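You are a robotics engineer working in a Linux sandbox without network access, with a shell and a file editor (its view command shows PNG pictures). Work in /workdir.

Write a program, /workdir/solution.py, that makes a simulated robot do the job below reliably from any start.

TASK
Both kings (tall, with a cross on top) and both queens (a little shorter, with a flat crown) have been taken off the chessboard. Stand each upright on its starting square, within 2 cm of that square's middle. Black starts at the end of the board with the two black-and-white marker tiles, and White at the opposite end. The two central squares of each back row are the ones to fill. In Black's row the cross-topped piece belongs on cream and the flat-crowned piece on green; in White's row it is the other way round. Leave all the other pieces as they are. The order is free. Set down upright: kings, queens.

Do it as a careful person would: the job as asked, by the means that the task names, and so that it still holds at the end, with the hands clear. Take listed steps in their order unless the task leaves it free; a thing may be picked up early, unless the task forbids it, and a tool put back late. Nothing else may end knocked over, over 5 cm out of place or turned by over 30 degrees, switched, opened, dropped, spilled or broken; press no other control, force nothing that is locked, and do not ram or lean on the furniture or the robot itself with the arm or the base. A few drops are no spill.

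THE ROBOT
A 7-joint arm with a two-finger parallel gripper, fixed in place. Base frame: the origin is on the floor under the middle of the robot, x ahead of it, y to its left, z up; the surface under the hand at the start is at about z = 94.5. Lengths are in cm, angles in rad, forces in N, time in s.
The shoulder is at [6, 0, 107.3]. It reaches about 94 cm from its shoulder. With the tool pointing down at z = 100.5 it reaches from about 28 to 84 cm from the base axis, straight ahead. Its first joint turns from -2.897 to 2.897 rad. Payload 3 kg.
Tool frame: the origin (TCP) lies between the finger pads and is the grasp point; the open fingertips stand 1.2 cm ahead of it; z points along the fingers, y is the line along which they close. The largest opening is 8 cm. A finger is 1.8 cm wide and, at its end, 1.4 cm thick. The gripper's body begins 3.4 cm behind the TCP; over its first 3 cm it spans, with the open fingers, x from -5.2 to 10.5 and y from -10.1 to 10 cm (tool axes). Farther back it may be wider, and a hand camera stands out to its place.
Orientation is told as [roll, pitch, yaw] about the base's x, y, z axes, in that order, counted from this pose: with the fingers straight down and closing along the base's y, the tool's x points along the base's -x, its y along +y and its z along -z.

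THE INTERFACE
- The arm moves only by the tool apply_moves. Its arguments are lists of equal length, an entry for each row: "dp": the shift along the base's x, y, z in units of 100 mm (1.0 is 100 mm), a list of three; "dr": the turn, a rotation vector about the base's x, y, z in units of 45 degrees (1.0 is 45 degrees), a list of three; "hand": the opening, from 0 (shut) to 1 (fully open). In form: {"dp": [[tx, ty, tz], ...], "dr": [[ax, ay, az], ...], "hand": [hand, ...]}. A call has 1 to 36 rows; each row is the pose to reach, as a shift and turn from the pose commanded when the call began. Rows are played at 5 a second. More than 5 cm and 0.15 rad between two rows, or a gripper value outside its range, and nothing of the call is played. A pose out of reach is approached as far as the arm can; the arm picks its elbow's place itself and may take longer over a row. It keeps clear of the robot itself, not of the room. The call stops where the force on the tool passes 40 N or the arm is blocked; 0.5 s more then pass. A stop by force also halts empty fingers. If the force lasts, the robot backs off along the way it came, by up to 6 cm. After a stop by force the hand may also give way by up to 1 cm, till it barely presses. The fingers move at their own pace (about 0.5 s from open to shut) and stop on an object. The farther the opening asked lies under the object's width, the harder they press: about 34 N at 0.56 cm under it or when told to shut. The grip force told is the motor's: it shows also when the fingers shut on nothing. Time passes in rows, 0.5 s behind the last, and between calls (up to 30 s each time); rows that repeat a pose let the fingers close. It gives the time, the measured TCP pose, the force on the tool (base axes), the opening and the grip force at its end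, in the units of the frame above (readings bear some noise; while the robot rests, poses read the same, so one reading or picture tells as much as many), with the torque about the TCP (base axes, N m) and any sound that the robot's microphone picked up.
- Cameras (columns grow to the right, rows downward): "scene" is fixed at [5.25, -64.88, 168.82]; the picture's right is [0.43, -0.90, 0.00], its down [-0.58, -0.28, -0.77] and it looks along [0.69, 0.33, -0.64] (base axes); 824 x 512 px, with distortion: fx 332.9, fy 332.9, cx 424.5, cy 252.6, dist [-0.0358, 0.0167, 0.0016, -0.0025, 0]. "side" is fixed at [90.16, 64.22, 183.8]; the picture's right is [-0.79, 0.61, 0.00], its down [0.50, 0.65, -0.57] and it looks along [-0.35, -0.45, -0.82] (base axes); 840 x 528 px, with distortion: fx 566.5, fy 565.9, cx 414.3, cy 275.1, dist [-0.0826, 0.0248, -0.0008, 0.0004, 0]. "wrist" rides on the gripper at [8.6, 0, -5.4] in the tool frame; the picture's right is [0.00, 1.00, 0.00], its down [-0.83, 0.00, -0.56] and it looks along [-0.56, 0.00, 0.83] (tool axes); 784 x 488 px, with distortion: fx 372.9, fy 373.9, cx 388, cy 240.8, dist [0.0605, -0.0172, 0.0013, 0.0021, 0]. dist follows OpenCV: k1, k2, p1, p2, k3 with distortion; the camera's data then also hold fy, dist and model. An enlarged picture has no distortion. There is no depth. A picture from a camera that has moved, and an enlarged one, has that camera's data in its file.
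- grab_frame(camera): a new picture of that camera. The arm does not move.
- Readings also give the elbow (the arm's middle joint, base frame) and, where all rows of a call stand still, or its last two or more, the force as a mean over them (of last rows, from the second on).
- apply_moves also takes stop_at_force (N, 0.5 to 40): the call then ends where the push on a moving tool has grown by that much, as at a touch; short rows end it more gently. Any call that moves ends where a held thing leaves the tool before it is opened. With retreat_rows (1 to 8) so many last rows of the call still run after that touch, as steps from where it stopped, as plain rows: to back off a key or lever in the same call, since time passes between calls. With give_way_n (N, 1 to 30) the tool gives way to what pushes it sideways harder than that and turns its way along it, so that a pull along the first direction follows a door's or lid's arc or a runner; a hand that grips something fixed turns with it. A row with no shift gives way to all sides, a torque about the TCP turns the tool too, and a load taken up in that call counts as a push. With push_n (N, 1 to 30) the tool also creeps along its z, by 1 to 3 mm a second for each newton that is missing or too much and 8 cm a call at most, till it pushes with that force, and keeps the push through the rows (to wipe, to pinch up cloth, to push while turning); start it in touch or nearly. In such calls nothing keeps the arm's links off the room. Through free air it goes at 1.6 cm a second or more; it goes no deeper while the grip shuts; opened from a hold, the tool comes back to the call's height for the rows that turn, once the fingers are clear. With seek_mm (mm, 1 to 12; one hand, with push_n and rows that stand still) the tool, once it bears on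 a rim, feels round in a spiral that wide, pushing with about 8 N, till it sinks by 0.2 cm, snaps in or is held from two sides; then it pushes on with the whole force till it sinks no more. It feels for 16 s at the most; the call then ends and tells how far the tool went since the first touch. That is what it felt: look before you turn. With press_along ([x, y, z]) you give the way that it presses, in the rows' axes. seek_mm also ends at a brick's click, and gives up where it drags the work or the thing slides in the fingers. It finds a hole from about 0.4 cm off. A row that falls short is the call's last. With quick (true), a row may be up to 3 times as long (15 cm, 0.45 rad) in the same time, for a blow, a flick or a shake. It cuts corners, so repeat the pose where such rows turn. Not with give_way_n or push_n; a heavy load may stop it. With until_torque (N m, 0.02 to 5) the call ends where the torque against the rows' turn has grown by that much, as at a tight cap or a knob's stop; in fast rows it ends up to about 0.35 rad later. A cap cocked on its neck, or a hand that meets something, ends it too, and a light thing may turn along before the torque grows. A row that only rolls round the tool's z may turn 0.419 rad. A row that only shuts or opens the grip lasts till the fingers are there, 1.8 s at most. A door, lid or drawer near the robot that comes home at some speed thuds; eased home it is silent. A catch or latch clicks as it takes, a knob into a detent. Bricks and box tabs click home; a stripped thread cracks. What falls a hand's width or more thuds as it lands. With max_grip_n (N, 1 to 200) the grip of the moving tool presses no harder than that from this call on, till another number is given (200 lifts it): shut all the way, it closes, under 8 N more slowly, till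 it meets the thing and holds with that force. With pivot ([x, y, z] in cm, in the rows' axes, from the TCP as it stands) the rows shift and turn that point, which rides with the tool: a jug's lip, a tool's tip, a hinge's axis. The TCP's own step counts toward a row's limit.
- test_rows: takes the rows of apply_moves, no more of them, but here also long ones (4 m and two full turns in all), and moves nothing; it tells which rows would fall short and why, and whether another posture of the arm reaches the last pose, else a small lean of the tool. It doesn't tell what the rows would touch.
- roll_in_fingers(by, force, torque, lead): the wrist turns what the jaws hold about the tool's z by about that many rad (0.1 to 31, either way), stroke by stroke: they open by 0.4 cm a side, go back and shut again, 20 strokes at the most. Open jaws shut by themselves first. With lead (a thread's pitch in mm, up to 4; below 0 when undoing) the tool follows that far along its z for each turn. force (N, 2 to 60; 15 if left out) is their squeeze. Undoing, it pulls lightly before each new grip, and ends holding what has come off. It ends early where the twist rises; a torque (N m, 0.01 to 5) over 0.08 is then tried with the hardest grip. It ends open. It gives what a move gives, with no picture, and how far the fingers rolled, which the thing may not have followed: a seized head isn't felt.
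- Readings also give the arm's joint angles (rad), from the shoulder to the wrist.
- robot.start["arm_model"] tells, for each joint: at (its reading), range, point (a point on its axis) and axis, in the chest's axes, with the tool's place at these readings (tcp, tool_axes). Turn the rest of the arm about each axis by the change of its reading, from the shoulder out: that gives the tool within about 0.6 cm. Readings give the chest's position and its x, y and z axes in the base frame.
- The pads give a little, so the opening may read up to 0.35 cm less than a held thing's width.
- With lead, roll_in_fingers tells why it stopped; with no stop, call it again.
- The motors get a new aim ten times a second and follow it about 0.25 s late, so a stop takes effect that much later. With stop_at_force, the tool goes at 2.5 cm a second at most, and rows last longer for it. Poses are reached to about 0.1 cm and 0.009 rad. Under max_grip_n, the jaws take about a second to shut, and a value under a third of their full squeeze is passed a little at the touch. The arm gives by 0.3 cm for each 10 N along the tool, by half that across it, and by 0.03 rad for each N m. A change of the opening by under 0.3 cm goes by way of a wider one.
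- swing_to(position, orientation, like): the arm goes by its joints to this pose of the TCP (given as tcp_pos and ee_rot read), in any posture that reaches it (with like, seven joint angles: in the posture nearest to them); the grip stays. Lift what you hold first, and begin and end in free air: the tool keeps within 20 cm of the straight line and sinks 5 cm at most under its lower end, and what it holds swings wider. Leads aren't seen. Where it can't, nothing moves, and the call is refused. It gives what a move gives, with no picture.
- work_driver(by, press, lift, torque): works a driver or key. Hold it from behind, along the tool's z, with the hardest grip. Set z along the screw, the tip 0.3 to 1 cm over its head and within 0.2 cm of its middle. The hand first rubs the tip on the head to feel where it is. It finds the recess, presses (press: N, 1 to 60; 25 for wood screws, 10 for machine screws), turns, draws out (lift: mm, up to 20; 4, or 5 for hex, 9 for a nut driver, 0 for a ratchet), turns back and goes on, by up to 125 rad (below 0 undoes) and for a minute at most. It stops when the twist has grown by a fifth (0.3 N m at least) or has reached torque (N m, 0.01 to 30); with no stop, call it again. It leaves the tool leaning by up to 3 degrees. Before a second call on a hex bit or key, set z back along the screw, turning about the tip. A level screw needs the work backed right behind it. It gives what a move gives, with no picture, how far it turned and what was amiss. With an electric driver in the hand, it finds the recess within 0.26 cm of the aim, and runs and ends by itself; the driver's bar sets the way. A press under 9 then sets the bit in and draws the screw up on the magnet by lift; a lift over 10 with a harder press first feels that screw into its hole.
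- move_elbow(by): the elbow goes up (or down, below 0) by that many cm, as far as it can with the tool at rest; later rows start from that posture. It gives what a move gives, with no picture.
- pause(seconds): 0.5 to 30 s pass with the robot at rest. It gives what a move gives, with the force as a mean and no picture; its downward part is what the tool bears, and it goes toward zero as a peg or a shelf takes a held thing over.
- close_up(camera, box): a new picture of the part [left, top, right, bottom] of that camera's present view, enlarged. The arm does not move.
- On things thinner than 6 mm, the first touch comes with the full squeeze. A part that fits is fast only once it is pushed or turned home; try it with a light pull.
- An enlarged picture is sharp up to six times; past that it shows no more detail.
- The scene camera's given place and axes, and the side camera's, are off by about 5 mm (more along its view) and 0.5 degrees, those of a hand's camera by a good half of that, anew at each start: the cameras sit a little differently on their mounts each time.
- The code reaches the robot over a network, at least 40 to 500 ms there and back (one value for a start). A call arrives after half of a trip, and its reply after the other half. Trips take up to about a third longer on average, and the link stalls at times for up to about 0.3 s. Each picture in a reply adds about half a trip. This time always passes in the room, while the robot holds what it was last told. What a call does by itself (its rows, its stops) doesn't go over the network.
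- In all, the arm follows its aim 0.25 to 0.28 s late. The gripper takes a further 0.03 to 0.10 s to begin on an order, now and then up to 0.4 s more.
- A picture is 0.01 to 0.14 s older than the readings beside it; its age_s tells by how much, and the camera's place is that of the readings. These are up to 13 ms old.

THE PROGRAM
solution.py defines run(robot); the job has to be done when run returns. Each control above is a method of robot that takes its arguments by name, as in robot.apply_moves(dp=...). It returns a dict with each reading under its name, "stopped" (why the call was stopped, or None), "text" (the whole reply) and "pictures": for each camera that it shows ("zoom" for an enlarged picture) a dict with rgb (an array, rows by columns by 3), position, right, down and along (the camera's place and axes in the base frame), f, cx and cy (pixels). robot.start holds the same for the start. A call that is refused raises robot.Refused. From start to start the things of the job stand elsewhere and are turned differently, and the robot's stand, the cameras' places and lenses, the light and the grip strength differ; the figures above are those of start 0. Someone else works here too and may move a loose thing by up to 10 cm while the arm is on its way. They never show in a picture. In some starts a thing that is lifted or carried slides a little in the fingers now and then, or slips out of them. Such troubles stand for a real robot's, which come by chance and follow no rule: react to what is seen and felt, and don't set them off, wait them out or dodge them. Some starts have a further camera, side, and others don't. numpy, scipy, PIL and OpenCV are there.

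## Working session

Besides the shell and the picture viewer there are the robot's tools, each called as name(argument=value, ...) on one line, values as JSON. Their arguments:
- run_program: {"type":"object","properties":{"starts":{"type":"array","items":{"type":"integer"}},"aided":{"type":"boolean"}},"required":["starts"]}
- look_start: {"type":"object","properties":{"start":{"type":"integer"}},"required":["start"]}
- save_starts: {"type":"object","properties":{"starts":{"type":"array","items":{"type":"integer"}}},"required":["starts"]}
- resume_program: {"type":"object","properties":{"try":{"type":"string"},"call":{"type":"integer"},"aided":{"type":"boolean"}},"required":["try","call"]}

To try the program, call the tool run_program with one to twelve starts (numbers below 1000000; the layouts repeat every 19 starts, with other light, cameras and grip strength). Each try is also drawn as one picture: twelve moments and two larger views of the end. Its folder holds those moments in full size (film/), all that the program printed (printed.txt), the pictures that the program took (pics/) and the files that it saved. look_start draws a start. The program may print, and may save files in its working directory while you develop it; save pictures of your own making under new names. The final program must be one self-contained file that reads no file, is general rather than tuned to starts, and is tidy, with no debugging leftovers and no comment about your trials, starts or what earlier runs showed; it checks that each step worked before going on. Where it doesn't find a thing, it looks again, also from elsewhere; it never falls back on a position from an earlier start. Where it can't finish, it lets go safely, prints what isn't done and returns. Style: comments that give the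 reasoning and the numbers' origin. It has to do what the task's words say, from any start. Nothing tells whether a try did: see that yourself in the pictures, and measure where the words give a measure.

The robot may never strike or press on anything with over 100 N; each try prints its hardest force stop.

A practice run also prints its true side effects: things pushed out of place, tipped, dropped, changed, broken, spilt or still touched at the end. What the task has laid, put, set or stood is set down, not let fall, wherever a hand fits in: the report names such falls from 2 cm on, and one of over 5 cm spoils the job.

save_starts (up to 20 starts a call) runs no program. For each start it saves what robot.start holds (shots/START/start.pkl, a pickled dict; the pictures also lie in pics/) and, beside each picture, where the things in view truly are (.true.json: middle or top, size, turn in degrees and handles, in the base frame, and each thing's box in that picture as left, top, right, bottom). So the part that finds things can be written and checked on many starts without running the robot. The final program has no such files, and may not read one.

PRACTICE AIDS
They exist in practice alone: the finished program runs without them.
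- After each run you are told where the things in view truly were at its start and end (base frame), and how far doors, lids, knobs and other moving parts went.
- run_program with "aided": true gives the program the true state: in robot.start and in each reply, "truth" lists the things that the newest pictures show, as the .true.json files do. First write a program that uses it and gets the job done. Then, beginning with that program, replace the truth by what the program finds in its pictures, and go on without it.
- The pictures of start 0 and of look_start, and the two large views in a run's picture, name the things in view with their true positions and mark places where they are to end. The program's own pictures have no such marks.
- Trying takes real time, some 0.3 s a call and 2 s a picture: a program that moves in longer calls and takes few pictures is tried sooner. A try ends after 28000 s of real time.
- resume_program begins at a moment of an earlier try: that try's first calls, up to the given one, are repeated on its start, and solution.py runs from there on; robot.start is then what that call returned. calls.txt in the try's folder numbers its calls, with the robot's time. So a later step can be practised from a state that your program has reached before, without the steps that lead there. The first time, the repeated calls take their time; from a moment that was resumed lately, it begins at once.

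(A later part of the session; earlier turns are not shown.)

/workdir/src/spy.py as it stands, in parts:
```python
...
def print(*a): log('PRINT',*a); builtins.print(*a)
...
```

run_program(starts=[2014,2015,2016,2017,2018,2019,2020,2021,2022,2023], aided=false)

```text
start 2014: the program ran to its end; ended at 317 s after 146 calls; force stops 0; side effects: none; picture: runs/044_start2014/film.png
truly, at the start (base frame, cm): chess king middle [65.0, 1.5, 99.3], turned 122.0 degrees; square e8 top [63.9, 52.1, 98.1], turned 1.0 degrees; chess queen middle [85.9, -6.6, 98.8], turned -3.0 degrees; square d8 top [60.0, 52.0, 98.1], turned 1.0 degrees; chess king middle [43.5, 1.6, 99.3], turned 5.0 degrees; square e1 top [64.4, 24.6, 98.1], turned 1.0 degrees; chess queen middle [53.9, -0.5, 98.8], turned 154.0 degrees; square d1 top [60.5, 24.5, 98.1], turned 1.0 degrees; chess knight middle [52.4, 24.5, 101.9], turned 150.0 degrees; chess bishop middle [56.7, 24.5, 102.0], turned -179.0 degrees; chess rook middle [48.7, 24.3, 101.7], turned -118.0 degrees; chess bishop middle [68.3, 24.7, 102.0], turned 81.0 degrees; chess pawn middle [52.7, 28.3, 101.1], turned -176.0 degrees; chess pawn middle [56.5, 28.4, 101.1], turned -2.0 degrees; chess pawn middle [48.6, 28.4, 101.1], turned -74.0 degrees; chess pawn middle [68.4, 28.6, 101.1], turned -169.0 degrees
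truly, at the end (base frame, cm): chess king middle [64.1, 51.7, 102.9], turned -151.0 degrees; square e8 top [63.9, 52.1, 98.1], turned 1.0 degrees; chess queen middle [60.2, 51.7, 102.4], turned 134.0 degrees; square d8 top [60.0, 52.0, 98.1], turned 1.0 degrees; chess king middle [64.6, 24.7, 102.9], turned -43.0 degrees; square e1 top [64.4, 24.6, 98.1], turned 1.0 degrees; chess queen middle [60.5, 24.8, 102.4], turned 120.0 degrees; square d1 top [60.5, 24.5, 98.1], turned 1.0 degrees; chess knight middle [52.4, 24.5, 101.9], turned 150.0 degrees; chess bishop middle [56.7, 24.5, 102.0], turned -179.0 degrees; chess rook middle [48.7, 24.3, 101.7], turned -118.0 degrees; chess pawn middle [56.5, 28.4, 101.1], turned -2.0 degrees; chess pawn middle [52.7, 28.3, 101.1], turned -176.0 degrees; chess pawn middle [48.6, 28.4, 101.1], turned -74.0 degrees; chess bishop middle [68.3, 24.7, 102.0], turned 81.0 degrees; chess pawn middle [68.4, 28.6, 101.1], turned -169.0 degrees
truly, parts that move: clock start key slides from 0 (shut) to 2 (open) mm: -0 at the start, -0 to -0 on the way, -0 at the end; clock reset key slides from 0 (shut) to 2 (open) mm: -0 at the start, -0 to -0 on the way, -0 at the end; clock lever turns from -4 (shut) to 4 (open) degrees: -3.5 at the start, -3.5 to -3.5 on the way, -3.5 at the end

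start 2015: the program ran to its end; ended at 385 s after 164 calls; force stops 0; side effects: none; picture: runs/044_start2015/film.png
truly, at the start (base frame, cm): chess king middle [96.2, -7.1, 99.3], turned 94.0 degrees; square e8 top [55.6, 52.8, 98.1], turned 1.0 degrees; chess queen middle [79.3, -0.8, 98.8], turned 68.0 degrees; square d8 top [51.7, 52.7, 98.1], turned 1.0 degrees; chess king middle [68.4, 1.8, 99.3], turned 110.0 degrees; square e1 top [56.1, 25.3, 98.1], turned 1.0 degrees; chess queen middle [32.9, -6.2, 98.8], turned 88.0 degrees; square d1 top [52.2, 25.2, 98.1], turned 1.0 degrees; chess bishop middle [60.0, 25.4, 102.0], turned 81.0 degrees; chess bishop middle [48.4, 25.2, 102.0], turned -179.0 degrees; chess knight middle [44.1, 25.2, 101.9], turned 150.0 degrees; chess rook middle [67.7, 25.5, 101.7], turned -70.0 degrees; chess rook middle [40.4, 25.0, 101.7], turned -118.0 degrees; chess pawn middle [60.1, 29.3, 101.1], turned -169.0 degrees; chess pawn middle [48.2, 29.1, 101.1], turned -2.0 degrees; chess pawn middle [63.8, 29.3, 101.1], turned 90.0 degrees
truly, at the end (base frame, cm): chess king middle [55.7, 52.5, 102.9], turned -172.0 degrees; square e8 top [55.6, 52.8, 98.1], turned 1.0 degrees; chess queen middle [52.1, 52.5, 102.4], turned -166.0 degrees; square d8 top [51.7, 52.7, 98.1], turned 1.0 degrees; chess king middle [56.0, 25.5, 102.9], turned 74.0 degrees; square e1 top [56.1, 25.3, 98.1], turned 1.0 degrees; chess queen middle [52.1, 25.4, 102.4], turned 48.0 degrees; square d1 top [52.2, 25.2, 98.1], turned 1.0 degrees; chess pawn middle [48.0, 41.0, 101.1], turned -27.0 degrees; chess pawn middle [51.9, 44.9, 101.1], turned -158.0 degrees; chess knight middle [44.1, 52.4, 101.9], turned -50.0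 degrees; chess pawn middle [44.2, 48.6, 101.1], turned -156.0 degrees; chess bishop middle [47.8, 52.7, 102.0], turned -37.0 degrees; chess pawn middle [52.1, 37.1, 101.1], turned -26.0 degrees; chess pawn middle [55.6, 48.7, 101.1], turned -87.0 degrees; chess pawn middle [40.0, 48.5, 101.1], turned -16.0 degrees
truly, parts that move: top drawer slides from 0 (shut) to 300 (open) mm: 0 at the start, 0 to 0 on the way, 0 at the end; middle drawer slides from 0 (shut) to 300 (open) mm: 0 at the start, 0 to 0 on the way, 0 at the end; clock start key slides from 0 (shut) to 2 (open) mm: -0 at the start, -0 to -0 on the way, -0 at the end; clock lever turns from -4 (shut) to 4 (open) degrees: -3.5 at the start, -3.5 to -3.5 on the way, -3.5 at the end; clock reset key slides from 0 (shut) to 2 (open) mm: -0 at the start, -0 to -0 on the way, -0 at the end

start 2016: the program ran to its end; ended at 377 s after 170 calls; force stops 0; side effects: none; picture: runs/044_start2016/film.png
truly, at the start (base frame, cm): chess king middle [99.6, 3.6, 99.3], turned -89.0 degrees; square e8 top [49.3, 42.8, 98.1], turned 1.0 degrees; chess queen middle [92.5, 4.5, 98.8], turned -35.0 degrees; square d8 top [45.4, 42.7, 98.1], turned 1.0 degrees; chess king middle [59.0, -21.8, 99.3], turned -81.0 degrees; square e1 top [49.8, 15.3, 98.1], turned 1.0 degrees; chess queen middle [61.6, -16.1, 98.8], turned -173.0 degrees; square d1 top [45.9, 15.2, 98.1], turned 1.0 degrees; chess pawn middle [34.0, 19.1, 101.1], turned -74.0 degrees; chess pawn middle [33.7, 38.5, 101.1], turned -16.0 degrees; chess rook middle [34.1, 15.0, 101.7], turned -118.0 degrees; chess rook middle [33.5, 42.5, 101.7], turned 90.0 degrees; chess pawn middle [38.1, 19.0, 101.1], turned -176.0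 degrees; chess knight middle [37.8, 15.2, 101.9], turned 150.0 degrees; chess pawn middle [37.9, 38.6, 101.1], turned -156.0 degrees; chess pawn middle [41.7, 31.0, 101.1], turned -27.0 degrees
truly, at the end (base frame, cm): chess king middle [49.3, 42.6, 102.9], turned -89.0 degrees; square e8 top [49.3, 42.8, 98.1], turned 1.0 degrees; chess queen middle [45.6, 42.3, 102.4], turned 90.0 degrees; square d8 top [45.4, 42.7, 98.1], turned 1.0 degrees; chess king middle [49.8, 15.6, 102.9], turned -98.0 degrees; square e1 top [49.8, 15.3, 98.1], turned 1.0 degrees; chess queen middle [45.7, 15.1, 102.4], turned 146.0 degrees; square d1 top [45.9, 15.2, 98.1], turned 1.0 degrees; chess pawn middle [41.7, 31.0, 101.1], turned -27.0 degrees; chess pawn middle [45.6, 34.9, 101.1], turned -158.0 degrees; chess knight middle [37.8, 42.4, 101.9], turned -50.0 degrees; chess pawn middle [37.9, 38.6, 101.1], turned -156.0 degrees; chess bishop middle [41.5, 42.7, 102.0], turned -37.0 degrees; chess pawn middle [33.7, 38.5, 101.1], turned -16.0 degrees; chess rook middle [33.5, 42.5, 101.7], turned 90.0 degrees; chess pawn middle [45.8, 27.1, 101.1], turned -26.0 degrees
truly, parts that move: top drawer slides from 0 (shut) to 300 (open) mm: 0 at the start, 0 to 0 on the way, 0 at the end; clock lever turns from -4 (shut) to 4 (open) degrees: -3.5 at the start, -3.5 to -3.5 on the way, -3.5 at the end; clock start key slides from 0 (shut) to 2 (open) mm: -0 at the start, -0 to -0 on the way, -0 at the end; clock reset key slides from 0 (shut) to 2 (open) mm: -0 at the start, -0 to -0 on the way, -0 at the end; middle drawer slides from 0 (shut) to 300 (open) mm: 0 at the start, 0 to 0 on the way, 0 at the end

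start 2017: the program ran to its end; ended at 289 s after 128 calls; force stops 0; side effects: none; picture: runs/044_start2017/film.png
truly, at the start (base frame, cm): chess king middle [75.5, -7.0, 99.3], turned 91.0 degrees; square e8 top [50.1, 47.8, 98.1], turned 1.0 degrees; chess queen middle [67.8, -17.1, 98.8], turned 123.0 degrees; square d8 top [46.2, 47.7, 98.1], turned 1.0 degrees; chess king middle [65.8, 4.2, 99.3], turned -89.0 degrees; square e1 top [50.6, 20.3, 98.1], turned 1.0 degrees; chess queen middle [35.3, -14.7, 98.8], turned -142.0 degrees; square d1 top [46.7, 20.2, 98.1], turned 1.0 degrees; chess bishop middle [42.9, 20.2, 102.0], turned -179.0 degrees; chess knight middle [38.6, 20.2, 101.9], turned 150.0 degrees; chess pawn middle [42.7, 24.1, 101.1], turned -2.0 degrees; chess bishop middle [54.5, 20.4, 102.0], turned 81.0 degrees; chess pawn middle [38.9, 24.0, 101.1], turned -176.0 degrees; chess knight middle [54.5, 28.3, 101.9], turned 60.0 degrees; chess rook middle [34.9, 20.0, 101.7], turned -118.0 degrees; chess pawn middle [54.6, 24.3, 101.1], turned -169.0 degrees
truly, at the end (base frame, cm): chess king middle [50.1, 47.6, 102.9], turned -171.0 degrees; square e8 top [50.1, 47.8, 98.1], turned 1.0 degrees; chess queen middle [46.3, 47.4, 102.4], turned -97.0 degrees; square d8 top [46.2, 47.7, 98.1], turned 1.0 degrees; chess king middle [50.6, 20.4, 102.9], turned -157.0 degrees; square e1 top [50.6, 20.3, 98.1], turned 1.0 degrees; chess queen middle [46.5, 20.4, 102.4], turned -164.0 degrees; square d1 top [46.7, 20.2, 98.1], turned 1.0 degrees; chess knight middle [38.6, 20.2, 101.9], turned 150.0 degrees; chess bishop middle [42.9, 20.2, 102.0], turned -179.0 degrees; chess rook middle [34.9, 20.0, 101.7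], turned -118.0 degrees; chess pawn middle [42.7, 24.1, 101.1], turned -2.0 degrees; chess pawn middle [38.9, 24.0, 101.1], turned -176.0 degrees; chess pawn middle [34.8, 24.1, 101.1], turned -74.0 degrees; chess bishop middle [54.5, 20.4, 102.0], turned 81.0 degrees; chess pawn middle [54.6, 24.3, 101.1], turned -169.0 degrees
truly, parts that move: top drawer slides from 0 (shut) to 300 (open) mm: 0 at the start, 0 to 0 on the way, 0 at the end; middle drawer slides from 0 (shut) to 300 (open) mm: 0 at the start, 0 to 0 on the way, 0 at the end; clock start key slides from 0 (shut) to 2 (open) mm: -0 at the start, -0 to -0 on the way, -0 at the end; clock lever turns from -4 (shut) to 4 (open) degrees: -3.5 at the start, -3.5 to -3.5 on the way, -3.5 at the end; clock reset key slides from 0 (shut) to 2 (open) mm: -0 at the start, -0 to -0 on the way, -0 at the end

start 2018: the program ran to its end; ended at 347 s after 158 calls; force stops 0; side effects: none; picture: runs/044_start2018/film.png
truly, at the start (base frame, cm): chess king middle [65.9, -59.0, 99.3], turned 161.0 degrees; square e8 top [80.3, -19.8, 98.1], turned -44.0 degrees; chess queen middle [61.3, -68.9, 98.8], turned 48.0 degrees; square d8 top [77.5, -17.1, 98.1], turned -44.0 degrees; chess king middle [32.5, -27.3, 99.3], turned 130.0 degrees; square e1 top [61.2, -39.6, 98.1], turned -44.0 degrees; chess queen middle [15.3, -32.0, 98.8], turned -67.0 degrees; square d1 top [58.4, -36.9, 98.1], turned -44.0 degrees; top drawer middle [18.1, -51.5, 80.8], slid to 0.0 (shut 0.0, open 30.0)
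truly, at the end (base frame, cm): chess king middle [80.3, -20.2, 102.9], turned -97.0 degrees; square e8 top [80.3, -19.8, 98.1], turned -44.0 degrees; chess queen middle [77.4, -17.4, 102.4], turned -171.0 degrees; square d8 top [77.5, -17.1, 98.1], turned -44.0 degrees; chess king middle [61.3, -39.4, 102.9], turned 95.0 degrees; square e1 top [61.2, -39.6, 98.1], turned -44.0 degrees; chess queen middle [58.5, -36.7, 102.4], turned -75.0 degrees; square d1 top [58.4, -36.9, 98.1], turned -44.0 degrees; chess knight middle [52.6, -31.2, 101.9], turned 105.0 degrees; chess rook middle [50.0, -28.7, 101.7], turned -163.0 degrees; chess bishop middle [55.7, -34.2, 102.0], turned 136.0 degrees; chess pawn middle [55.6, -28.7, 101.1], turned 139.0 degrees; chess pawn middle [52.7, -25.8, 101.1], turned -119.0 degrees; chess pawn middle [58.4, -31.3, 101.1], turned -47.0 degrees; chess bishop middle [64.1, -42.3, 102.0], turned 36.0 degrees; chess pawn middle [66.9, -39.6, 101.1], turned 146.0 degrees
truly, parts that move: top drawer slides from 0 (shut) to 300 (open) mm: 0 at the start, 0 to 0 on the way, 0 at the end; clock lever turns from -4 (shut) to 4 (open) degrees: -3.5 at the start, -3.5 to -3.5 on the way, -3.5 at the end; clock start key slides from 0 (shut) to 2 (open) mm: -0 at the start, -0 to -0 on the way, -0 at the end; clock reset key slides from 0 (shut) to 2 (open) mm: -0 at the start, -0 to -0 on the way, -0 at the end

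start 2019: the program ran to its end; ended at 551 s after 190 calls; force stops 0; side effects: none; picture: runs/044_start2019/film.png
truly, at the start (base frame, cm): chess king middle [57.2, -63.8, 99.3], turned 147.0 degrees; square e8 top [81.5, -13.9, 98.1], turned -44.0 degrees; chess queen middle [68.8, -54.3, 98.8], turned 59.0 degrees; square d8 top [78.7, -11.2, 98.1], turned -44.0 degrees; chess king middle [24.2, -36.9, 99.3], turned -65.0 degrees; square e1 top [62.5, -33.7, 98.1], turned -44.0 degrees; chess queen middle [29.8, -28.9, 98.8], turned -137.0 degrees; square d1 top [59.6, -31.0, 98.1], turned -44.0 degrees; chess pawn middle [53.9, -19.9, 101.1], turned -119.0 degrees; chess rook middle [51.2, -22.8, 101.7], turned -163.0 degrees; chess pawn middle [67.5, -5.9, 101.1], turned -61.0 degrees; chess rook middle [70.2, -2.9, 101.7], turned 45.0 degrees; chess pawn middle [56.8, -22.8, 101.1], turned 139.0 degrees; chess knight middle [53.9, -25.3, 101.9], turned 105.0 degrees; chess pawn middle [70.5, -8.7, 101.1], turned 159.0 degrees; chess knight middle [73.1, -6.0, 101.9], turned -95.0 degrees
truly, at the end (base frame, cm): chess king middle [81.7, -14.1, 102.9], turned -112.0 degrees; square e8 top [81.5, -13.9, 98.1], turned -44.0 degrees; chess queen middle [79.2, -11.2, 102.4], turned -79.0 degrees; square d8 top [78.7, -11.2, 98.1], turned -44.0 degrees; chess king middle [62.5, -33.5, 102.9], turned -93.0 degrees; square e1 top [62.5, -33.7, 98.1], turned -44.0 degrees; chess queen middle [59.7, -31.0, 102.4], turned 163.0 degrees; square d1 top [59.6, -31.0, 98.1], turned -44.0 degrees; chess knight middle [73.1, -6.0, 101.9], turned -95.0 degrees; chess pawn middle [70.5, -8.7, 101.1], turned 159.0 degrees; chess rook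 middle [70.2, -2.9, 101.7], turned 45.0 degrees; chess pawn middle [67.5, -5.9, 101.1], turned -61.0 degrees; chess bishop middle [76.0, -8.4, 102.0], turned -82.0 degrees; chess pawn middle [67.8, -16.9, 101.1], turned -72.0 degrees; chess pawn middle [73.3, -16.8, 101.1], turned 157.0 degrees; chess pawn middle [78.7, -16.8, 101.1], turned -132.0 degrees
truly, parts that move: top drawer slides from 0 (shut) to 300 (open) mm: 0 at the start, 0 to 0 on the way, 0 at the end; middle drawer slides from 0 (shut) to 300 (open) mm: 0 at the start, 0 to 0 on the way, 0 at the end; clock lever turns from -4 (shut) to 4 (open) degrees: -3.5 at the start, -3.5 to -3.5 on the way, -3.5 at the end; clock start key slides from 0 (shut) to 2 (open) mm: -0 at the start, -0 to -0 on the way, -0 at the end; clock reset key slides from 0 (shut) to 2 (open) mm: -0 at the start, -0 to -0 on the way, -0 at the end
Setback: the black queen slipped out.

start 2020: the program ran to its end; ended at 500 s after 187 calls; force stops 0; side effects: none; picture: runs/044_start2020/film.png
truly, at the start (base frame, cm): chess king middle [85.8, -2.9, 99.3], turned 93.0 degrees; square e8 top [61.5, 37.8, 98.1], turned 1.0 degrees; chess queen middle [91.5, -3.8, 98.8], turned -90.0 degrees; square d8 top [57.6, 37.7, 98.1], turned 1.0 degrees; chess king middle [82.0, -10.2, 99.3], turned 141.0 degrees; square e1 top [62.0, 10.3, 98.1], turned 1.0 degrees; chess queen middle [55.0, -5.0, 98.8], turned 0.0 degrees; square d1 top [58.1, 10.2, 98.1], turned 1.0 degrees; chess rook middle [45.7, 37.5, 101.7], turned 90.0 degrees; chess pawn middle [45.9, 33.5, 101.1], turned -16.0 degrees; chess knight middle [50.0, 37.4, 101.9], turned -50.0 degrees; chess pawn middle [50.1, 33.6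, 101.1], turned -156.0 degrees; chess pawn middle [46.2, 14.1, 101.1], turned -74.0 degrees; chess bishop middle [53.7, 37.7, 102.0], turned -37.0 degrees; chess pawn middle [53.9, 26.0, 101.1], turned -27.0 degrees; chess rook middle [46.3, 10.0, 101.7], turned -118.0 degrees
truly, at the end (base frame, cm): chess king middle [61.5, 37.6, 102.9], turned -167.0 degrees; square e8 top [61.5, 37.8, 98.1], turned 1.0 degrees; chess queen middle [57.7, 37.5, 102.4], turned 93.0 degrees; square d8 top [57.6, 37.7, 98.1], turned 1.0 degrees; chess king middle [62.0, 10.5, 102.9], turned 129.0 degrees; square e1 top [62.0, 10.3, 98.1], turned 1.0 degrees; chess queen middle [58.0, 10.4, 102.4], turned -58.0 degrees; square d1 top [58.1, 10.2, 98.1], turned 1.0 degrees; chess knight middle [50.0, 37.4, 101.9], turned -50.0 degrees; chess pawn middle [50.1, 33.6, 101.1], turned -156.0 degrees; chess bishop middle [53.7, 37.7, 102.0], turned -37.0 degrees; chess pawn middle [53.9, 26.0, 101.1], turned -27.0 degrees; chess pawn middle [57.8, 29.9, 101.1], turned -158.0 degrees; chess rook middle [45.7, 37.5, 101.7], turned 90.0 degrees; chess pawn middle [45.9, 33.5, 101.1], turned -16.0 degrees; chess pawn middle [61.5, 33.7, 101.1], turned -87.0 degrees
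truly, parts that move: top drawer slides from 0 (shut) to 300 (open) mm: 0 at the start, 0 to 0 on the way, 0 at the end; clock start key slides from 0 (shut) to 2 (open) mm: -0 at the start, -0 to -0 on the way, -0 at the end; clock lever turns from -4 (shut) to 4 (open) degrees: -3.5 at the start, -3.5 to -3.5 on the way, -3.5 at the end; clock reset key slides from 0 (shut) to 2 (open) mm: -0 at the start, -0 to -0 on the way, -0 at the end

start 2021: the program ran to its end; ended at 1782 s after 584 calls; force stops 0; side effects: none; picture: runs/044_start2021/film.png
truly, at the start (base frame, cm): chess king middle [97.0, -2.3, 99.3], turned -60.0 degrees; square e8 top [54.5, 52.8, 98.1], turned 1.0 degrees; chess queen middle [74.0, 10.0, 98.8], turned 0.0 degrees; square d8 top [50.6, 52.7, 98.1], turned 1.0 degrees; chess king middle [41.4, 1.8, 99.3], turned -99.0 degrees; square e1 top [55.0, 25.3, 98.1], turned 1.0 degrees; chess queen middle [28.0, 12.3, 98.8], turned -106.0 degrees; square d1 top [51.1, 25.2, 98.1], turned 1.0 degrees; chess knight middle [43.0, 25.2, 101.9], turned 150.0 degrees; chess rook middle [39.3, 25.0, 101.7], turned -118.0 degrees; chess bishop middle [47.3, 25.2, 102.0], turned -179.0 degrees; chess pawn middle [43.3, 29.0, 101.1], turned -176.0 degrees; chess pawn middle [39.2, 29.1, 101.1], turned -74.0 degrees; chess pawn middle [47.1, 29.1, 101.1], turned -2.0 degrees; chess pawn middle [51.0, 37.1, 101.1], turned -26.0 degrees; chess bishop middle [58.9, 25.4, 102.0], turned 81.0 degrees
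truly, at the end (base frame, cm): chess king middle [54.4, 52.6, 102.9], turned -116.0 degrees; square e8 top [54.5, 52.8, 98.1], turned 1.0 degrees; chess queen middle [50.9, 52.5, 102.4], turned 119.0 degrees; square d8 top [50.6, 52.7, 98.1], turned 1.0 degrees; chess king middle [54.8, 25.5, 102.9], turned -138.0 degrees; square e1 top [55.0, 25.3, 98.1], turned 1.0 degrees; chess queen middle [51.2, 25.6, 102.4], turned 66.0 degrees; square d1 top [51.1, 25.2, 98.1], turned 1.0 degrees; chess pawn middle [46.9, 41.0, 101.1], turned -27.0 degrees; chess pawn middle [50.8, 44.9, 101.1], turned -158.0 degrees; chess knight middle [43.0, 52.4, 101.9], turned -50.0 degrees; chess pawn middle [43.1, 48.6, 101.1], turned -156.0 degrees; chess bishop middle [46.7, 52.7, 102.0], turned -37.0 degrees; chess pawn middle [51.0, 37.1, 101.1], turned -26.0 degrees; chess pawn middle [38.9, 48.5, 101.1], turned -16.0 degrees; chess pawn middle [54.5, 48.7, 101.1], turned -87.0 degrees
truly, parts that move: clock start key slides from 0 (shut) to 2 (open) mm: -0 at the start, -0 to -0 on the way, -0 at the end; clock reset key slides from 0 (shut) to 2 (open) mm: -0 at the start, -0 to -0 on the way, -0 at the end; clock lever turns from -4 (shut) to 4 (open) degrees: -3.5 at the start, -3.5 to -3.5 on the way, -3.5 at the end; top drawer slides from 0 (shut) to 300 (open) mm: 0 at the start, 0 to 0 on the way, 0 at the end; pendant start key slides from 0 (shut) to 1 (open) mm: -0 at the start, -0 to -0 on the way, -0 at the end
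Setback: the white queen slipped out.
Setback: a carry ended early (stopped in row 13: the held thing left the tool; the commanded pose is now the measured one).
Setback: a move ended early (stopped in row 11: the held thing left the tool; the commanded pose is now the measured one).
Setback: a swing ended early (the held thing left the tool; the commanded pose is now the measured one).

start 2022: the program ran to its end; ended at 350 s after 160 calls; force stops 0; side effects: none; picture: runs/044_start2022/film.png
truly, at the start (base frame, cm): chess king middle [61.3, -60.3, 99.3], turned 56.0 degrees; square e8 top [75.1, -7.5, 98.1], turned -44.0 degrees; chess queen middle [70.9, -61.1, 98.8], turned 131.0 degrees; square d8 top [72.3, -4.8, 98.1], turned -44.0 degrees; chess king middle [52.2, -52.9, 99.3], turned 144.0 degrees; square e1 top [56.0, -27.3, 98.1], turned -44.0 degrees; chess queen middle [24.0, -48.4, 98.8], turned -28.0 degrees; square d1 top [53.2, -24.5, 98.1], turned -44.0 degrees; top drawer middle [21.7, -47.9, 80.8], slid to 0.0 (shut 0.0, open 30.0); chess knight middle [47.4, -18.9, 101.9], turned 105.0 degrees; chess bishop middle [50.5, -21.9, 102.0], turned 136.0 degrees; chess rook middle [44.7, -16.4, 101.7], turned -163.0 degrees
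truly, at the end (base frame, cm): chess king middle [74.7, -7.8, 102.9], turned 64.0 degrees; square e8 top [75.1, -7.5, 98.1], turned -44.0 degrees; chess queen middle [72.2, -4.9, 102.4], turned -89.0 degrees; square d8 top [72.3, -4.8, 98.1], turned -44.0 degrees; chess king middle [56.0, -27.3, 102.9], turned 104.0 degrees; square e1 top [56.0, -27.3, 98.1], turned -44.0 degrees; chess queen middle [53.1, -24.4, 102.4], turned -46.0 degrees; square d1 top [53.2, -24.5, 98.1], turned -44.0 degrees; chess knight middle [47.4, -18.9, 101.9], turned 105.0 degrees; chess rook middle [44.7, -16.4, 101.7], turned -163.0 degrees; chess bishop middle [50.5, -21.9, 102.0], turned 136.0 degrees; chess pawn middle [50.4, -16.4, 101.1], turned 139.0 degrees; chess pawn middle [47.5, -13.4, 101.1], turned -119.0 degrees; chess pawn middle [53.2, -19.0, 101.1], turned -47.0 degrees; chess bishop middle [58.8, -29.9, 102.0], turned 36.0 degrees; chess pawn middle [61.5, -16.1, 101.1], turned -71.0 degrees
truly, parts that move: top drawer slides from 0 (shut) to 300 (open) mm: 0 at the start, 0 to 0 on the way, 0 at the end; middle drawer slides from 0 (shut) to 300 (open) mm: 0 at the start, 0 to 0 on the way, 0 at the end; clock start key slides from 0 (shut) to 2 (open) mm: -0 at the start, -0 to -0 on the way, -0 at the end; clock lever turns from -4 (shut) to 4 (open) degrees: -3.5 at the start, -3.5 to -3.5 on the way, -3.5 at the end; clock reset key slides from 0 (shut) to 2 (open) mm: -0 at the start, -0 to -0 on the way, -0 at the end

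start 2023: the program ran to its end; ended at 359 s after 147 calls; force stops 0; side effects: none; picture: runs/044_start2023/film.png
truly, at the start (base frame, cm): chess king middle [91.1, -9.4, 99.3], turned -177.0 degrees; square e8 top [52.8, 42.8, 98.1], turned 1.0 degrees; chess queen middle [52.4, -6.7, 98.8], turned 157.0 degrees; square d8 top [48.9, 42.7, 98.1], turned 1.0 degrees; chess king middle [55.7, 2.8, 99.3], turned 95.0 degrees; square e1 top [53.3, 15.3, 98.1], turned 1.0 degrees; chess queen middle [59.2, -2.8, 98.8], turned -66.0 degrees; square d1 top [49.4, 15.2, 98.1], turned 1.0 degrees; chess rook middle [37.6, 15.0, 101.7], turned -118.0 degrees; chess knight middle [41.3, 15.2, 101.9], turned 150.0 degrees; chess pawn middle [37.5, 19.1, 101.1], turned -74.0 degrees; chess pawn middle [41.6, 19.0, 101.1], turned -176.0 degrees; chess bishop middle [45.6, 15.2, 102.0], turned -179.0 degrees; chess pawn middle [45.4, 19.1, 101.1], turned -2.0 degrees; chess pawn middle [49.3, 27.1, 101.1], turned -26.0 degrees; chess pawn middle [45.2, 31.0, 101.1], turned -27.0 degrees
truly, at the end (base frame, cm): chess king middle [52.9, 42.5, 102.9], turned -173.0 degrees; square e8 top [52.8, 42.8, 98.1], turned 1.0 degrees; chess queen middle [49.1, 42.5, 102.4], turned -74.0 degrees; square d8 top [48.9, 42.7, 98.1], turned 1.0 degrees; chess king middle [53.3, 15.5, 102.9], turned 20.0 degrees; square e1 top [53.3, 15.3, 98.1], turned 1.0 degrees; chess queen middle [49.3, 15.4, 102.4], turned -44.0 degrees; square d1 top [49.4, 15.2, 98.1], turned 1.0 degrees; chess knight middle [41.3, 15.2, 101.9], turned 150.0 degrees; chess bishop middle [45.6, 15.2, 102.0], turned -179.0 degrees; chess rook middle [37.6, 15.0, 101.7], turned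 -118.0 degrees; chess pawn middle [41.6, 19.0, 101.1], turned -176.0 degrees; chess pawn middle [45.4, 19.1, 101.1], turned -2.0 degrees; chess pawn middle [37.5, 19.1, 101.1], turned -74.0 degrees; chess bishop middle [57.2, 15.4, 102.0], turned 81.0 degrees; chess pawn middle [57.3, 19.3, 101.1], turned -169.0 degrees
truly, parts that move: clock start key slides from 0 (shut) to 2 (open) mm: -0 at the start, -0 to -0 on the way, -0 at the end; clock lever turns from -4 (shut) to 4 (open) degrees: -3.5 at the start, -3.5 to -3.5 on the way, -3.5 at the end; clock reset key slides from 0 (shut) to 2 (open) mm: -0 at the start, -0 to -0 on the way, -0 at the end
```

```bash
cd /workdir && for n in 2019 2021; do echo "== $n"; grep -vE "examine s[0-9]+ .*->$" runs/044_start$n/log.txt | cut -c1-190; done
```

```text
== 2019
survey #1 t=1.1
board [70.6, -22.4, 98.1] 316.0 35 #34 t=67.7
  examine s15 [56.8, -63.9, 94.5]  0.79 -> black king [57.1, -63.7, 94.5]  s=0.88 
  examine s17 [68.5, -54.3, 94.5]  0.78 -> black queen [68.8, -54.2, 94.5]  s=0.85 
  examine s19 [29.5, -29.1, 94.5]  0.75 -> white queen [29.8, -28.9, 94.5]  s=0.87 
  examine s21 [23.8, -37.2, 94.5]  0.59 -> white king [24.2, -36.9, 94.5]  s=0.84 
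PLAN white queen 37.5 -> [59.8, -30.8, 98.1] 62.0 [6.8, 0.0] [1.6, 1.5] 8.1s #51 t=126.8
  taken w 1.38  #56 t=148.1
  carried 8.3s off [0.06, -0.01, -0.04] dq [-0.24, 0.01, 0.27, -0.0, -0.05, -0.0, 0.03]
  release at [0.0, 0.0, -0.0] w 1.37 F [-0.1, -0.8, 0.4]  dq [-0.28, 0.01, 0.31, 0.0, -0.08, 0.0, 0.05] q4 1.822
  put  #63 t=174.9
  confirm s25 x1 white queen [59.9, -31.0, 98.1]  s=0.72 
  confirm s26 x1 black king [57.1, -63.7, 94.5]  s=0.89 
  confirm s27 x1 black queen [68.8, -54.2, 94.5]  s=0.80 
  confirm s28 x1 white king [24.2, -36.9, 94.5]  s=0.82 
PLAN white king 41.2 -> [62.6, -33.5, 98.1] 65.8 [6.7, 0.0] [1.6, 1.4] 2.3s #72 t=190.6
  taken w 1.66  #77 t=205.7
  carried 8.3s off [0.01, -0.01, -0.04] dq [-0.23, 0.01, 0.28, -0.0, -0.09, 0.01, 0.05]
  release at [-0.0, -0.0, 0.0] w 1.67 F [0.2, 0.4, 0.6]  dq [-0.22, 0.01, 0.26, -0.0, -0.1, 0.01, 0.06] q4 1.649
  put  #85 t=233.2
  confirm s31 x1 white king [62.5, -33.5, 98.1]  s=0.71 
  confirm s32 x1 black king [57.1, -63.7, 94.5]  s=0.89 
  confirm s33 x1 black queen [68.8, -54.2, 94.5]  s=0.82 
PLAN black queen 83.0 HOP [57.8, -50.0, 94.5] 72.0 [6.8, 25.0] [1.2, 1.2] 2.4s #91 t=242.3
  taken w 1.47  #98 t=263.3
     ! 99 apply_moves 270.2 [57.77, -50.05, 102.02] w 0.0 ['stopped in row 13: the held thing left the tool; the commanded pose is now the measured one']
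PRINT Setback: the black queen slipped out.
  release at [0.0, 0.0, 0.8] w 0.0 F [-0.4, 0.7, -0.1]  dq [0.04, -0.01, -0.05, -0.0, 0.04, 0.01, -0.02] q4 1.731
  confirm s35 x3 LOST black queen [57.8, -50.0, 94.5]  s=0.86 
  confirm s38 x1 black king [57.1, -63.7, 94.5]  s=0.89 
  examine s42 [56.1, -49.3, 96.1] lying 0.60 -> black queen [55.8, -49.0, 96.1] lying [-0.6, 0.8, -0.1] s=0.67 
PLAN black queen 69.9 -> [48.9, -52.8, 94.5] 68.0 [6.7, 75.0] [1.1, 0.8] 8.1s #121 t=331.9
  taken w 1.47  #126 t=371.5
  release at [0.0, -0.0, 0.0] w 1.38 F [0.4, 0.1, 0.4]  dq [0.05, 0.0, -0.05, -0.0, -0.01, -0.01, 0.01] q4 2.093
  put  #134 t=400.6
  confirm s46 x1 black king [57.1, -63.7, 94.5]  s=0.89 
  confirm s47 x1 black queen [49.0, -53.0, 94.5]  s=0.81 
PLAN black queen 68.2 -> [78.6, -11.3, 98.1] 73.5 [6.8, 0.0] [1.6, 1.4] 1.7s #139 t=409.5
  taken w 1.45  #144 t=424.8
  carried 8.2s off [-0.02, 0.03, -0.01] dq [-0.17, 0.01, 0.38, 0.02, -0.26, 0.0, 0.08]
  release at [0.0, -0.0, -0.1] w 1.4 F [0.7, 0.1, 0.7]  dq [-0.3, 0.04, 0.44, -0.0, -0.28, 0.02, 0.13] q4 1.222
  put  #152 t=453.6
  confirm s50 x1 black queen [79.2, -11.2, 98.1]  s=0.85 
  confirm s51 x1 black king [57.1, -63.7, 94.5]  s=0.89 
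PLAN black king 81.7 HOP [51.1, -56.1, 94.5] 72.0 [6.7, -20.0] [1.4, 1.4] 1.7s #156 t=461.4
  taken w 1.7  #161 t=475.8
  release at [0.1, -0.0, 0.1] w 1.7 F [0.0, 0.5, 0.0]  dq [-0.02, 0.0, 0.02, -0.0, -0.01, 0.0, 0.0] q4 1.705
  hopped  #165 t=489.8
  confirm s53 x1 black king [51.0, -56.1, 94.5]  s=0.90 
PLAN black king 71.9 -> [81.4, -14.0, 98.1] 76.7 [6.7, 0.0] [1.6, 0.2] 1.4s #167 t=492.0
  taken w 1.67  #172 t=506.9
  carried 8.4s off [-0.04, -0.01, -0.01] dq [-0.16, 0.01, 0.31, 0.0, -0.2, 0.01, 0.07]
  release at [-0.0, -0.0, 0.1] w 1.67 F [-0.2, 0.4, 0.5]  dq [-0.16, 0.02, 0.29, -0.01, -0.21, 0.01, 0.08] q4 0.93
  put  #180 t=535.2
  confirm s56 x1 black king [81.6, -14.0, 98.1]  s=0.74 
PLAN none #182 t=539.0
  confirm s57 x1 black king [81.6, -14.0, 98.1]  s=0.74 
  confirm s58 x1 white queen [59.8, -31.0, 98.1]  s=0.70 
  confirm s59 x1 white king [62.5, -33.5, 98.1]  s=0.70 
  confirm s60 x1 black queen [79.3, -11.2, 98.1]  s=0.85 
END #190 t=549.9 61
== 2021
survey #1 t=1.1
board [52.8, 39.0, 98.1] 1.0 35 #32 t=51.2
  examine s15 [73.6, 9.6, 94.5]  0.79 -> black queen [74.0, 10.1, 94.5]  s=0.83 
  examine s17 [96.4, -2.4, 94.5]  0.70 -> black king [96.8, -2.3, 94.5]  s=0.77 
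  examine s19 [28.0, 12.3, 94.5]  0.62 -> white queen [27.9, 12.3, 94.5]  s=0.58 
  examine s21 [41.2, 1.8, 94.5]  0.60 -> white king [41.4, 1.9, 94.5]  s=0.88 
PLAN white queen 25.1 HOP [65.9, 2.7, 94.5] 60.0 [6.8, -20.0] [1.2, 1.2] 11.0s #51 t=107.7
  taken w 1.4  #56 t=129.6
     ! 57 apply_moves 133.8 [35.08, 10.45, 102.11] w 0.03 ['stopped in row 10: the held thing left the tool; the commanded pose is now the measured one']
PRINT Setback: the white queen slipped out.
  release at [0.0, 0.0, 0.8] w 0.03 F [-0.4, 0.2, -1.3]  dq [0.03, -0.01, -0.03, -0.02, -0.01, 0.03, 0.01] q4 2.639
  confirm s24 x3 LOST white queen [35.1, 10.4, 94.5]  s=0.71 
  confirm s27 x1 black queen [74.1, 10.0, 94.5]  s=0.80 
  confirm s28 x1 black king [96.9, -2.3, 94.5]  s=0.81 
  confirm s29 x1 white king [41.4, 1.9, 94.5]  s=0.88 
  examine s36 [33.8, 10.9, 96.1] lying 0.66 -> white queen [33.5, 11.1, 96.1] lying [1.0, 0.1, -0.1] s=0.92 
PLAN white king 35.5 -> [55.0, 25.5, 98.1] 55.2 [6.7, 0.0] [1.6, 1.5] 2.8s #91 t=208.8
  taken w 1.66  #96 t=237.9
  carried 7.9s off [0.02, 0.06, -0.06] dq [-0.35, 0.0, 0.35, -0.0, 0.01, 0.0, -0.01]
  release at [0.0, 0.1, 0.0] w 1.66 F [1.2, -0.1, 0.7]  dq [-0.34, 0.01, 0.35, -0.01, -0.02, 0.01, 0.01] q4 2.079
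  put  #103 t=261.5
  confirm s40 x1 white king [54.9, 25.5, 98.1]  s=0.75 
  confirm s41 x1 black queen [74.0, 10.0, 94.5]  s=0.79 
  confirm s42 x1 black king [96.9, -2.2, 94.5]  s=0.80 
  confirm s43 x1 white queen [33.6, 11.1, 96.1] lying [1.0, 0.1, -0.1] s=0.95 
PLAN white queen 29.7 -> [48.6, 10.9, 94.5] 44.0 [6.7, 75.0] [1.0, 0.7] 8.2s #112 t=271.0
  taken w 1.44  #117 t=293.1
  release at [0.0, -0.0, -0.3] w 1.44 F [-0.2, -0.3, 0.3]  dq [-0.11, 0.01, 0.11, 0.0, 0.02, 0.02, -0.01] q4 2.766
  put  #127 t=322.0
  confirm s46 x1 black queen [74.0, 10.0, 94.5]  s=0.81 
  confirm s47 x1 black king [96.9, -2.3, 94.5]  s=0.81 
  confirm s48 x1 white queen [48.7, 10.8, 94.5]  s=0.95 
PLAN white queen 44.1 -> [51.0, 25.5, 98.1] 51.8 [6.8, 0.0] [1.6, 1.2] 2.8s #136 t=332.6
  taken w 1.4  #141 t=345.2
  carried 7.8s off [0.0, -0.02, 0.03] dq [0.05, -0.0, -0.04, 0.0, -0.01, -0.0, 0.01]
  release at [0.0, 0.1, 0.0] w 1.4 F [0.7, 0.6, -0.3]  dq [0.04, 0.0, -0.04, -0.0, -0.01, -0.0, 0.01] q4 2.211
  put  #149 t=369.6
  confirm s51 x1 white queen [51.2, 25.7, 98.1]  s=0.68 
  confirm s52 x1 black queen [74.0, 10.0, 94.5]  s=0.82 
  confirm s53 x1 black king [96.9, -2.3, 94.5]  s=0.81 
PLAN black queen 68.7 -> [50.6, 52.5, 98.1] 68.9 [6.8, 0.0] [1.6, 1.5] 2.4s #155 t=377.6
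  taken w 1.42  #160 t=389.7
  carried 7.9s off [0.01, 0.02, 0.02] dq [-0.35, 0.04, 0.5, -0.0, -0.23, 0.02, 0.12]
  release at [0.1, 0.1, -0.1] w 1.37 F [0.2, -0.7, -0.3]  dq [-0.36, 0.04, 0.46, -0.01, -0.23, 0.02, 0.13] q4 1.482
  put  #167 t=413.7
  confirm s56 x1 black queen [50.9, 52.6, 98.1]  s=0.84 
  confirm s57 x1 black king [96.8, -2.3, 94.5]  s=0.79 
PLAN black king 90.9 HOP [78.0, 2.2, 94.5] 72.0 [6.7, 40.0] [1.1, 1.1] 2.0s #171 t=420.4
  taken w 1.68  #178 t=438.0
  release at [-0.0, -0.0, -0.0] w 1.68 F [-1.0, -0.4, 0.7]  dq [0.11, 0.0, -0.09, 0.01, 0.17, -0.01, -0.13] q4 1.997
  hopped  #182 t=454.9
  confirm s59 x1 black king [77.9, 2.2, 94.5]  s=0.81 
PLAN black king 71.9 -> [54.5, 52.6, 98.1] 71.5 [6.7, 0.0] [1.6, 0.3] 1.2s #186 t=461.5
  taken w 1.67  #191 t=472.7
     ! 193 apply_moves 479.5 [76.24, 15.47, 116.81] w 0.0 ['heard: thud', 'stopped in row 13: the held thing left the tool; the commanded pose is now the measured one']
PRINT Setback: a carry ended early (stopped in row 13: the held thing left the tool; the commanded pose is now the measured one).
  release at None w 0.0 F [0.1, 2.2, 0.2]  dq None q4 0.948
  confirm s61 x3 LOST black king [76.2, 15.5, 94.5]  s=0.64 
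  examine s67 [74.1, 11.5, 96.1] lying 0.52 -> black king [73.8, 11.8, 96.1] lying [-0.8, 0.6, -0.1] s=0.56 
survey #261 t=791.7
  examine s109 [18.0, 88.5, 96.1] lying 0.46 -> black king [17.7, 89.8, 96.1] lying [-1.0, 0.2, -0.1] s=0.58 
REFUSED swing_to {'position': [-3.275981565244508, 25.83750514600718, 122.2169039766665], 'orientation': [-1.1102230246251565e-16, 0.244346077733544, 1.9154772319621318], 'like': [1.91547723
REFUSED swing_to {'position': [-3.87125357852959, 37.77501205622784, 128.1165605479705], 'orientation': [-0.02877984439974335, 0.15963983632986123, 1.8579291857892022], 'like': [1.7212386159
REFUSED swing_to {'position': [-3.1802855702693353, 44.06061915371983, 129.8283033156516], 'orientation': [-0.024242929019440584, 0.11687736936738813, 1.8405727384738755], 'like': [1.6241193
survey #332 t=1016.2
survey #426 t=1353.3
  examine s179 [73.9, 12.0, 96.1] lying 0.51 -> black king [73.8, 11.7, 96.1] lying [-0.8, 0.6, -0.1] s=0.59 
PLAN black king 68.8 -> [61.1, 8.3, 96.1] 55.7 [5.2, 95.0] [1.5, 1.5] 3.9s #494 t=1557.0
  taken w 1.08  #500 t=1576.1
     ! 501 apply_moves 1578.8 [69.6, 14.69, 107.5] w 0.0 ['stopped in row 11: the held thing left the tool; the commanded pose is now the measured one']
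PRINT Setback: a move ended early (stopped in row 11: the held thing left the tool; the commanded pose is now the measured one).
  release at [0.1, 0.0, 11.3] w 0.0 F [0.1, 0.0, 0.7]  dq [0.0, -0.1, 0.0, -0.15, -0.0, 0.25, 0.01] q4 1.625
  confirm s196 x3 LOST black king [69.6, 14.7, 94.5]  s=0.80 
  examine s202 [69.8, 13.0, 96.1] lying 0.58 -> black king [69.7, 13.2, 96.1] lying [-0.8, 0.6, -0.1] s=0.63 
PLAN black king 65.0 -> [56.8, 9.5, 96.1] 51.7 [5.2, -90.0] [1.0, 1.5] 3.7s #519 t=1624.2
  taken w 1.67  #524 t=1648.8
  release at [-0.0, -0.0, -0.0] w 1.67 F [0.4, 0.7, 0.2]  dq [-0.01, -0.0, 0.01, 0.0, -0.0, 0.0, -0.0] q4 2.037
  put  #532 t=1673.1
  confirm s206 x1 black king [56.4, 8.9, 96.1] lying [0.9, 0.3, -0.1] s=0.65 
PLAN black king 51.2 -> [57.7, 5.7, 94.5] 52.0 [6.7, 75.0] [1.0, 0.7] 6.3s #534 t=1674.5
  taken w 1.69  #539 t=1694.7
     ! 542 swing_to 1703.8 [54.5, 9.64, 123.09] w 0.0 ['heard: thud', 'stopped: the held thing left the tool; the commanded pose is now the measured one']
PRINT Setback: a swing ended early (the held thing left the tool; the commanded pose is now the measured one).
  release at None w 0.0 F [-0.9, -0.2, 0.8]  dq None q4 1.944
  confirm s208 x3 LOST black king [54.5, 9.6, 94.5]  s=0.76 
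  examine s214 [56.8, 16.2, 94.5]  0.66 -> black king [57.0, 15.9, 94.5]  s=0.77 
PLAN black king 53.4 -> [54.5, 52.6, 98.1] 71.5 [6.7, 0.0] [1.6, 0.2] 1.1s #559 t=1737.7
  taken w 1.67  #564 t=1748.0
  carried 7.8s off [0.02, -0.06, -0.01] dq [-0.12, 0.01, 0.2, -0.0, -0.11, 0.01, 0.04]
  release at [0.0, 0.0, 0.0] w 1.67 F [-0.5, -0.4, 0.0]  dq [-0.14, 0.01, 0.19, -0.01, -0.11, 0.01, 0.05] q4 1.326
  put  #571 t=1771.9
  confirm s218 x1 black king [54.4, 52.7, 98.1]  s=0.91 
PLAN none #573 t=1775.0
  confirm s219 x1 black queen [50.9, 52.5, 98.1]  s=0.83 
  confirm s220 x1 white king [54.9, 25.5, 98.1]  s=0.60 
  confirm s221 x1 white queen [51.3, 25.7, 98.1]  s=0.70 
  confirm s222 x1 black king [54.4, 52.7, 98.1]  s=0.90 
END #581 t=1782.2 223
```

View /workdir/runs/044_start2021/film.png

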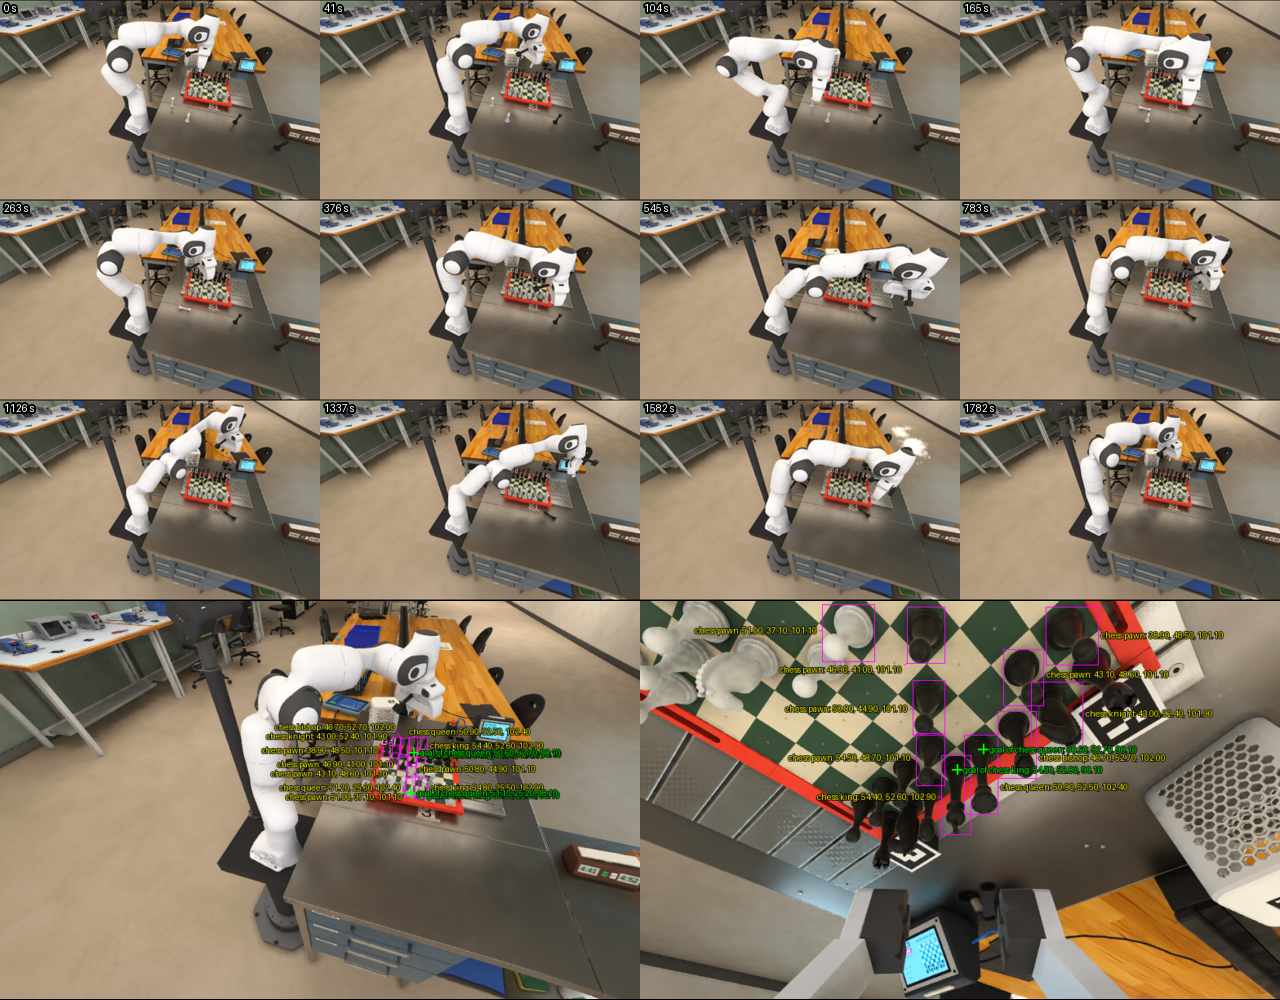

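```bash
cd /workdir && cp solution.py bak/dev_044.py && mkdir -p bak/src_044 && cp src/*.py bak/src_044/ && cat > solution.py <<'EOF'
def run(robot):
    s=robot.start
    print(s['time'],s['tcp_pos'],s['ee_rot'],s['gripper_width'],s['wrist_force'],s.get('stopped'))
    r=robot.pause(seconds=5)
    r=robot.grab_frame(camera='wrist')
    for t in r['truth']:
        if t['name'] in('chess king','chess queen'): print(t['name'],t['centre'],t['tilt'])
EOF
```

```text
(no output)
```

resume_program(try="037_start1905", call=102, aided=true)

```text
start 1905: the program ran to its end; ended at 214 s after 2 calls; force stops 0; side effects: black king tipped; black king was dropped, not set down; chess king was let fall 5 cm into its place; picture: runs/045_start1905/film.png
truly, at the start (base frame, cm): chess king middle [57.2, -63.8, 99.3], turned 147.0 degrees; square e8 top [81.5, -13.9, 98.1], turned -44.0 degrees; chess queen middle [68.8, -54.3, 98.8], turned 59.0 degrees; square d8 top [78.7, -11.2, 98.1], turned -44.0 degrees; chess king middle [24.2, -36.9, 99.3], turned -65.0 degrees; square e1 top [62.5, -33.7, 98.1], turned -44.0 degrees; chess queen middle [29.8, -28.9, 98.8], turned -137.0 degrees; square d1 top [59.6, -31.0, 98.1], turned -44.0 degrees; chess rook middle [51.2, -22.8, 101.7], turned -163.0 degrees; chess pawn middle [53.9, -19.9, 101.1], turned -119.0 degrees; chess knight middle [53.9, -25.3, 101.9], turned 105.0 degrees; chess pawn middle [56.8, -22.8, 101.1], turned 139.0 degrees; chess bishop middle [56.9, -28.3, 102.0], turned 136.0 degrees; chess pawn middle [59.6, -25.4, 101.1], turned -47.0 degrees; chess pawn middle [67.5, -5.9, 101.1], turned -61.0 degrees; chess pawn middle [67.8, -16.9, 101.1], turned -72.0 degrees
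truly, at the end (base frame, cm): chess king middle [56.9, -41.3, 95.7], turned 48.0 degrees; square e8 top [81.5, -13.9, 98.1], turned -44.0 degrees; chess queen middle [68.8, -54.3, 98.8], turned 59.0 degrees; square d8 top [78.7, -11.2, 98.1], turned -44.0 degrees; chess king middle [62.5, -34.2, 103.1], turned -97.0 degrees; square e1 top [62.5, -33.7, 98.1], turned -44.0 degrees; chess queen middle [59.6, -30.9, 102.4], turned 169.0 degrees; square d1 top [59.6, -31.0, 98.1], turned -44.0 degrees; chess rook middle [70.8, -41.8, 101.7], turned -115.0 degrees; chess bishop middle [65.3, -36.4, 102.0], turned 36.0 degrees; chess pawn middle [73.6, -39.0, 101.1], turned -180.0 degrees; chess pawn middle [70.7, -36.3, 101.1], turned 45.0 degrees; chess pawn middle [68.2, -33.7, 101.1], turned 146.0 degrees; clock start key middle [81.3, -77.0, 97.9], slid to -0.0 (shut 0.0, open 0.2); clock lever middle [85.5, -74.3, 100.5], turned to -3.5 degrees (shut -4.0, open 4.0); chess bishop middle [56.9, -28.3, 102.0], turned 136.0 degrees
truly, parts that move: clock start key slides from 0 (shut) to 2 (open) mm: -0 at the start, -0 to -0 on the way, -0 at the end; clock lever turns from -4 (shut) to 4 (open) degrees: -3.5 at the start, -3.5 to -3.5 on the way, -3.5 at the end; clock reset key slides from 0 (shut) to 2 (open) mm: -0 at the start, -0 to -0 on the way, -0 at the end
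208.2 [56.75, -60.95, 116.77] [0.0, 0.346, 1.689] 4.0 [-0.5, -0.9, 0.7] None
chess king [56.9, -41.3, 95.7] 95
chess queen [68.8, -54.3, 98.8] 0
chess king [62.5, -34.2, 103.1] 4
chess queen [59.6, -30.9, 102.4] 0
```

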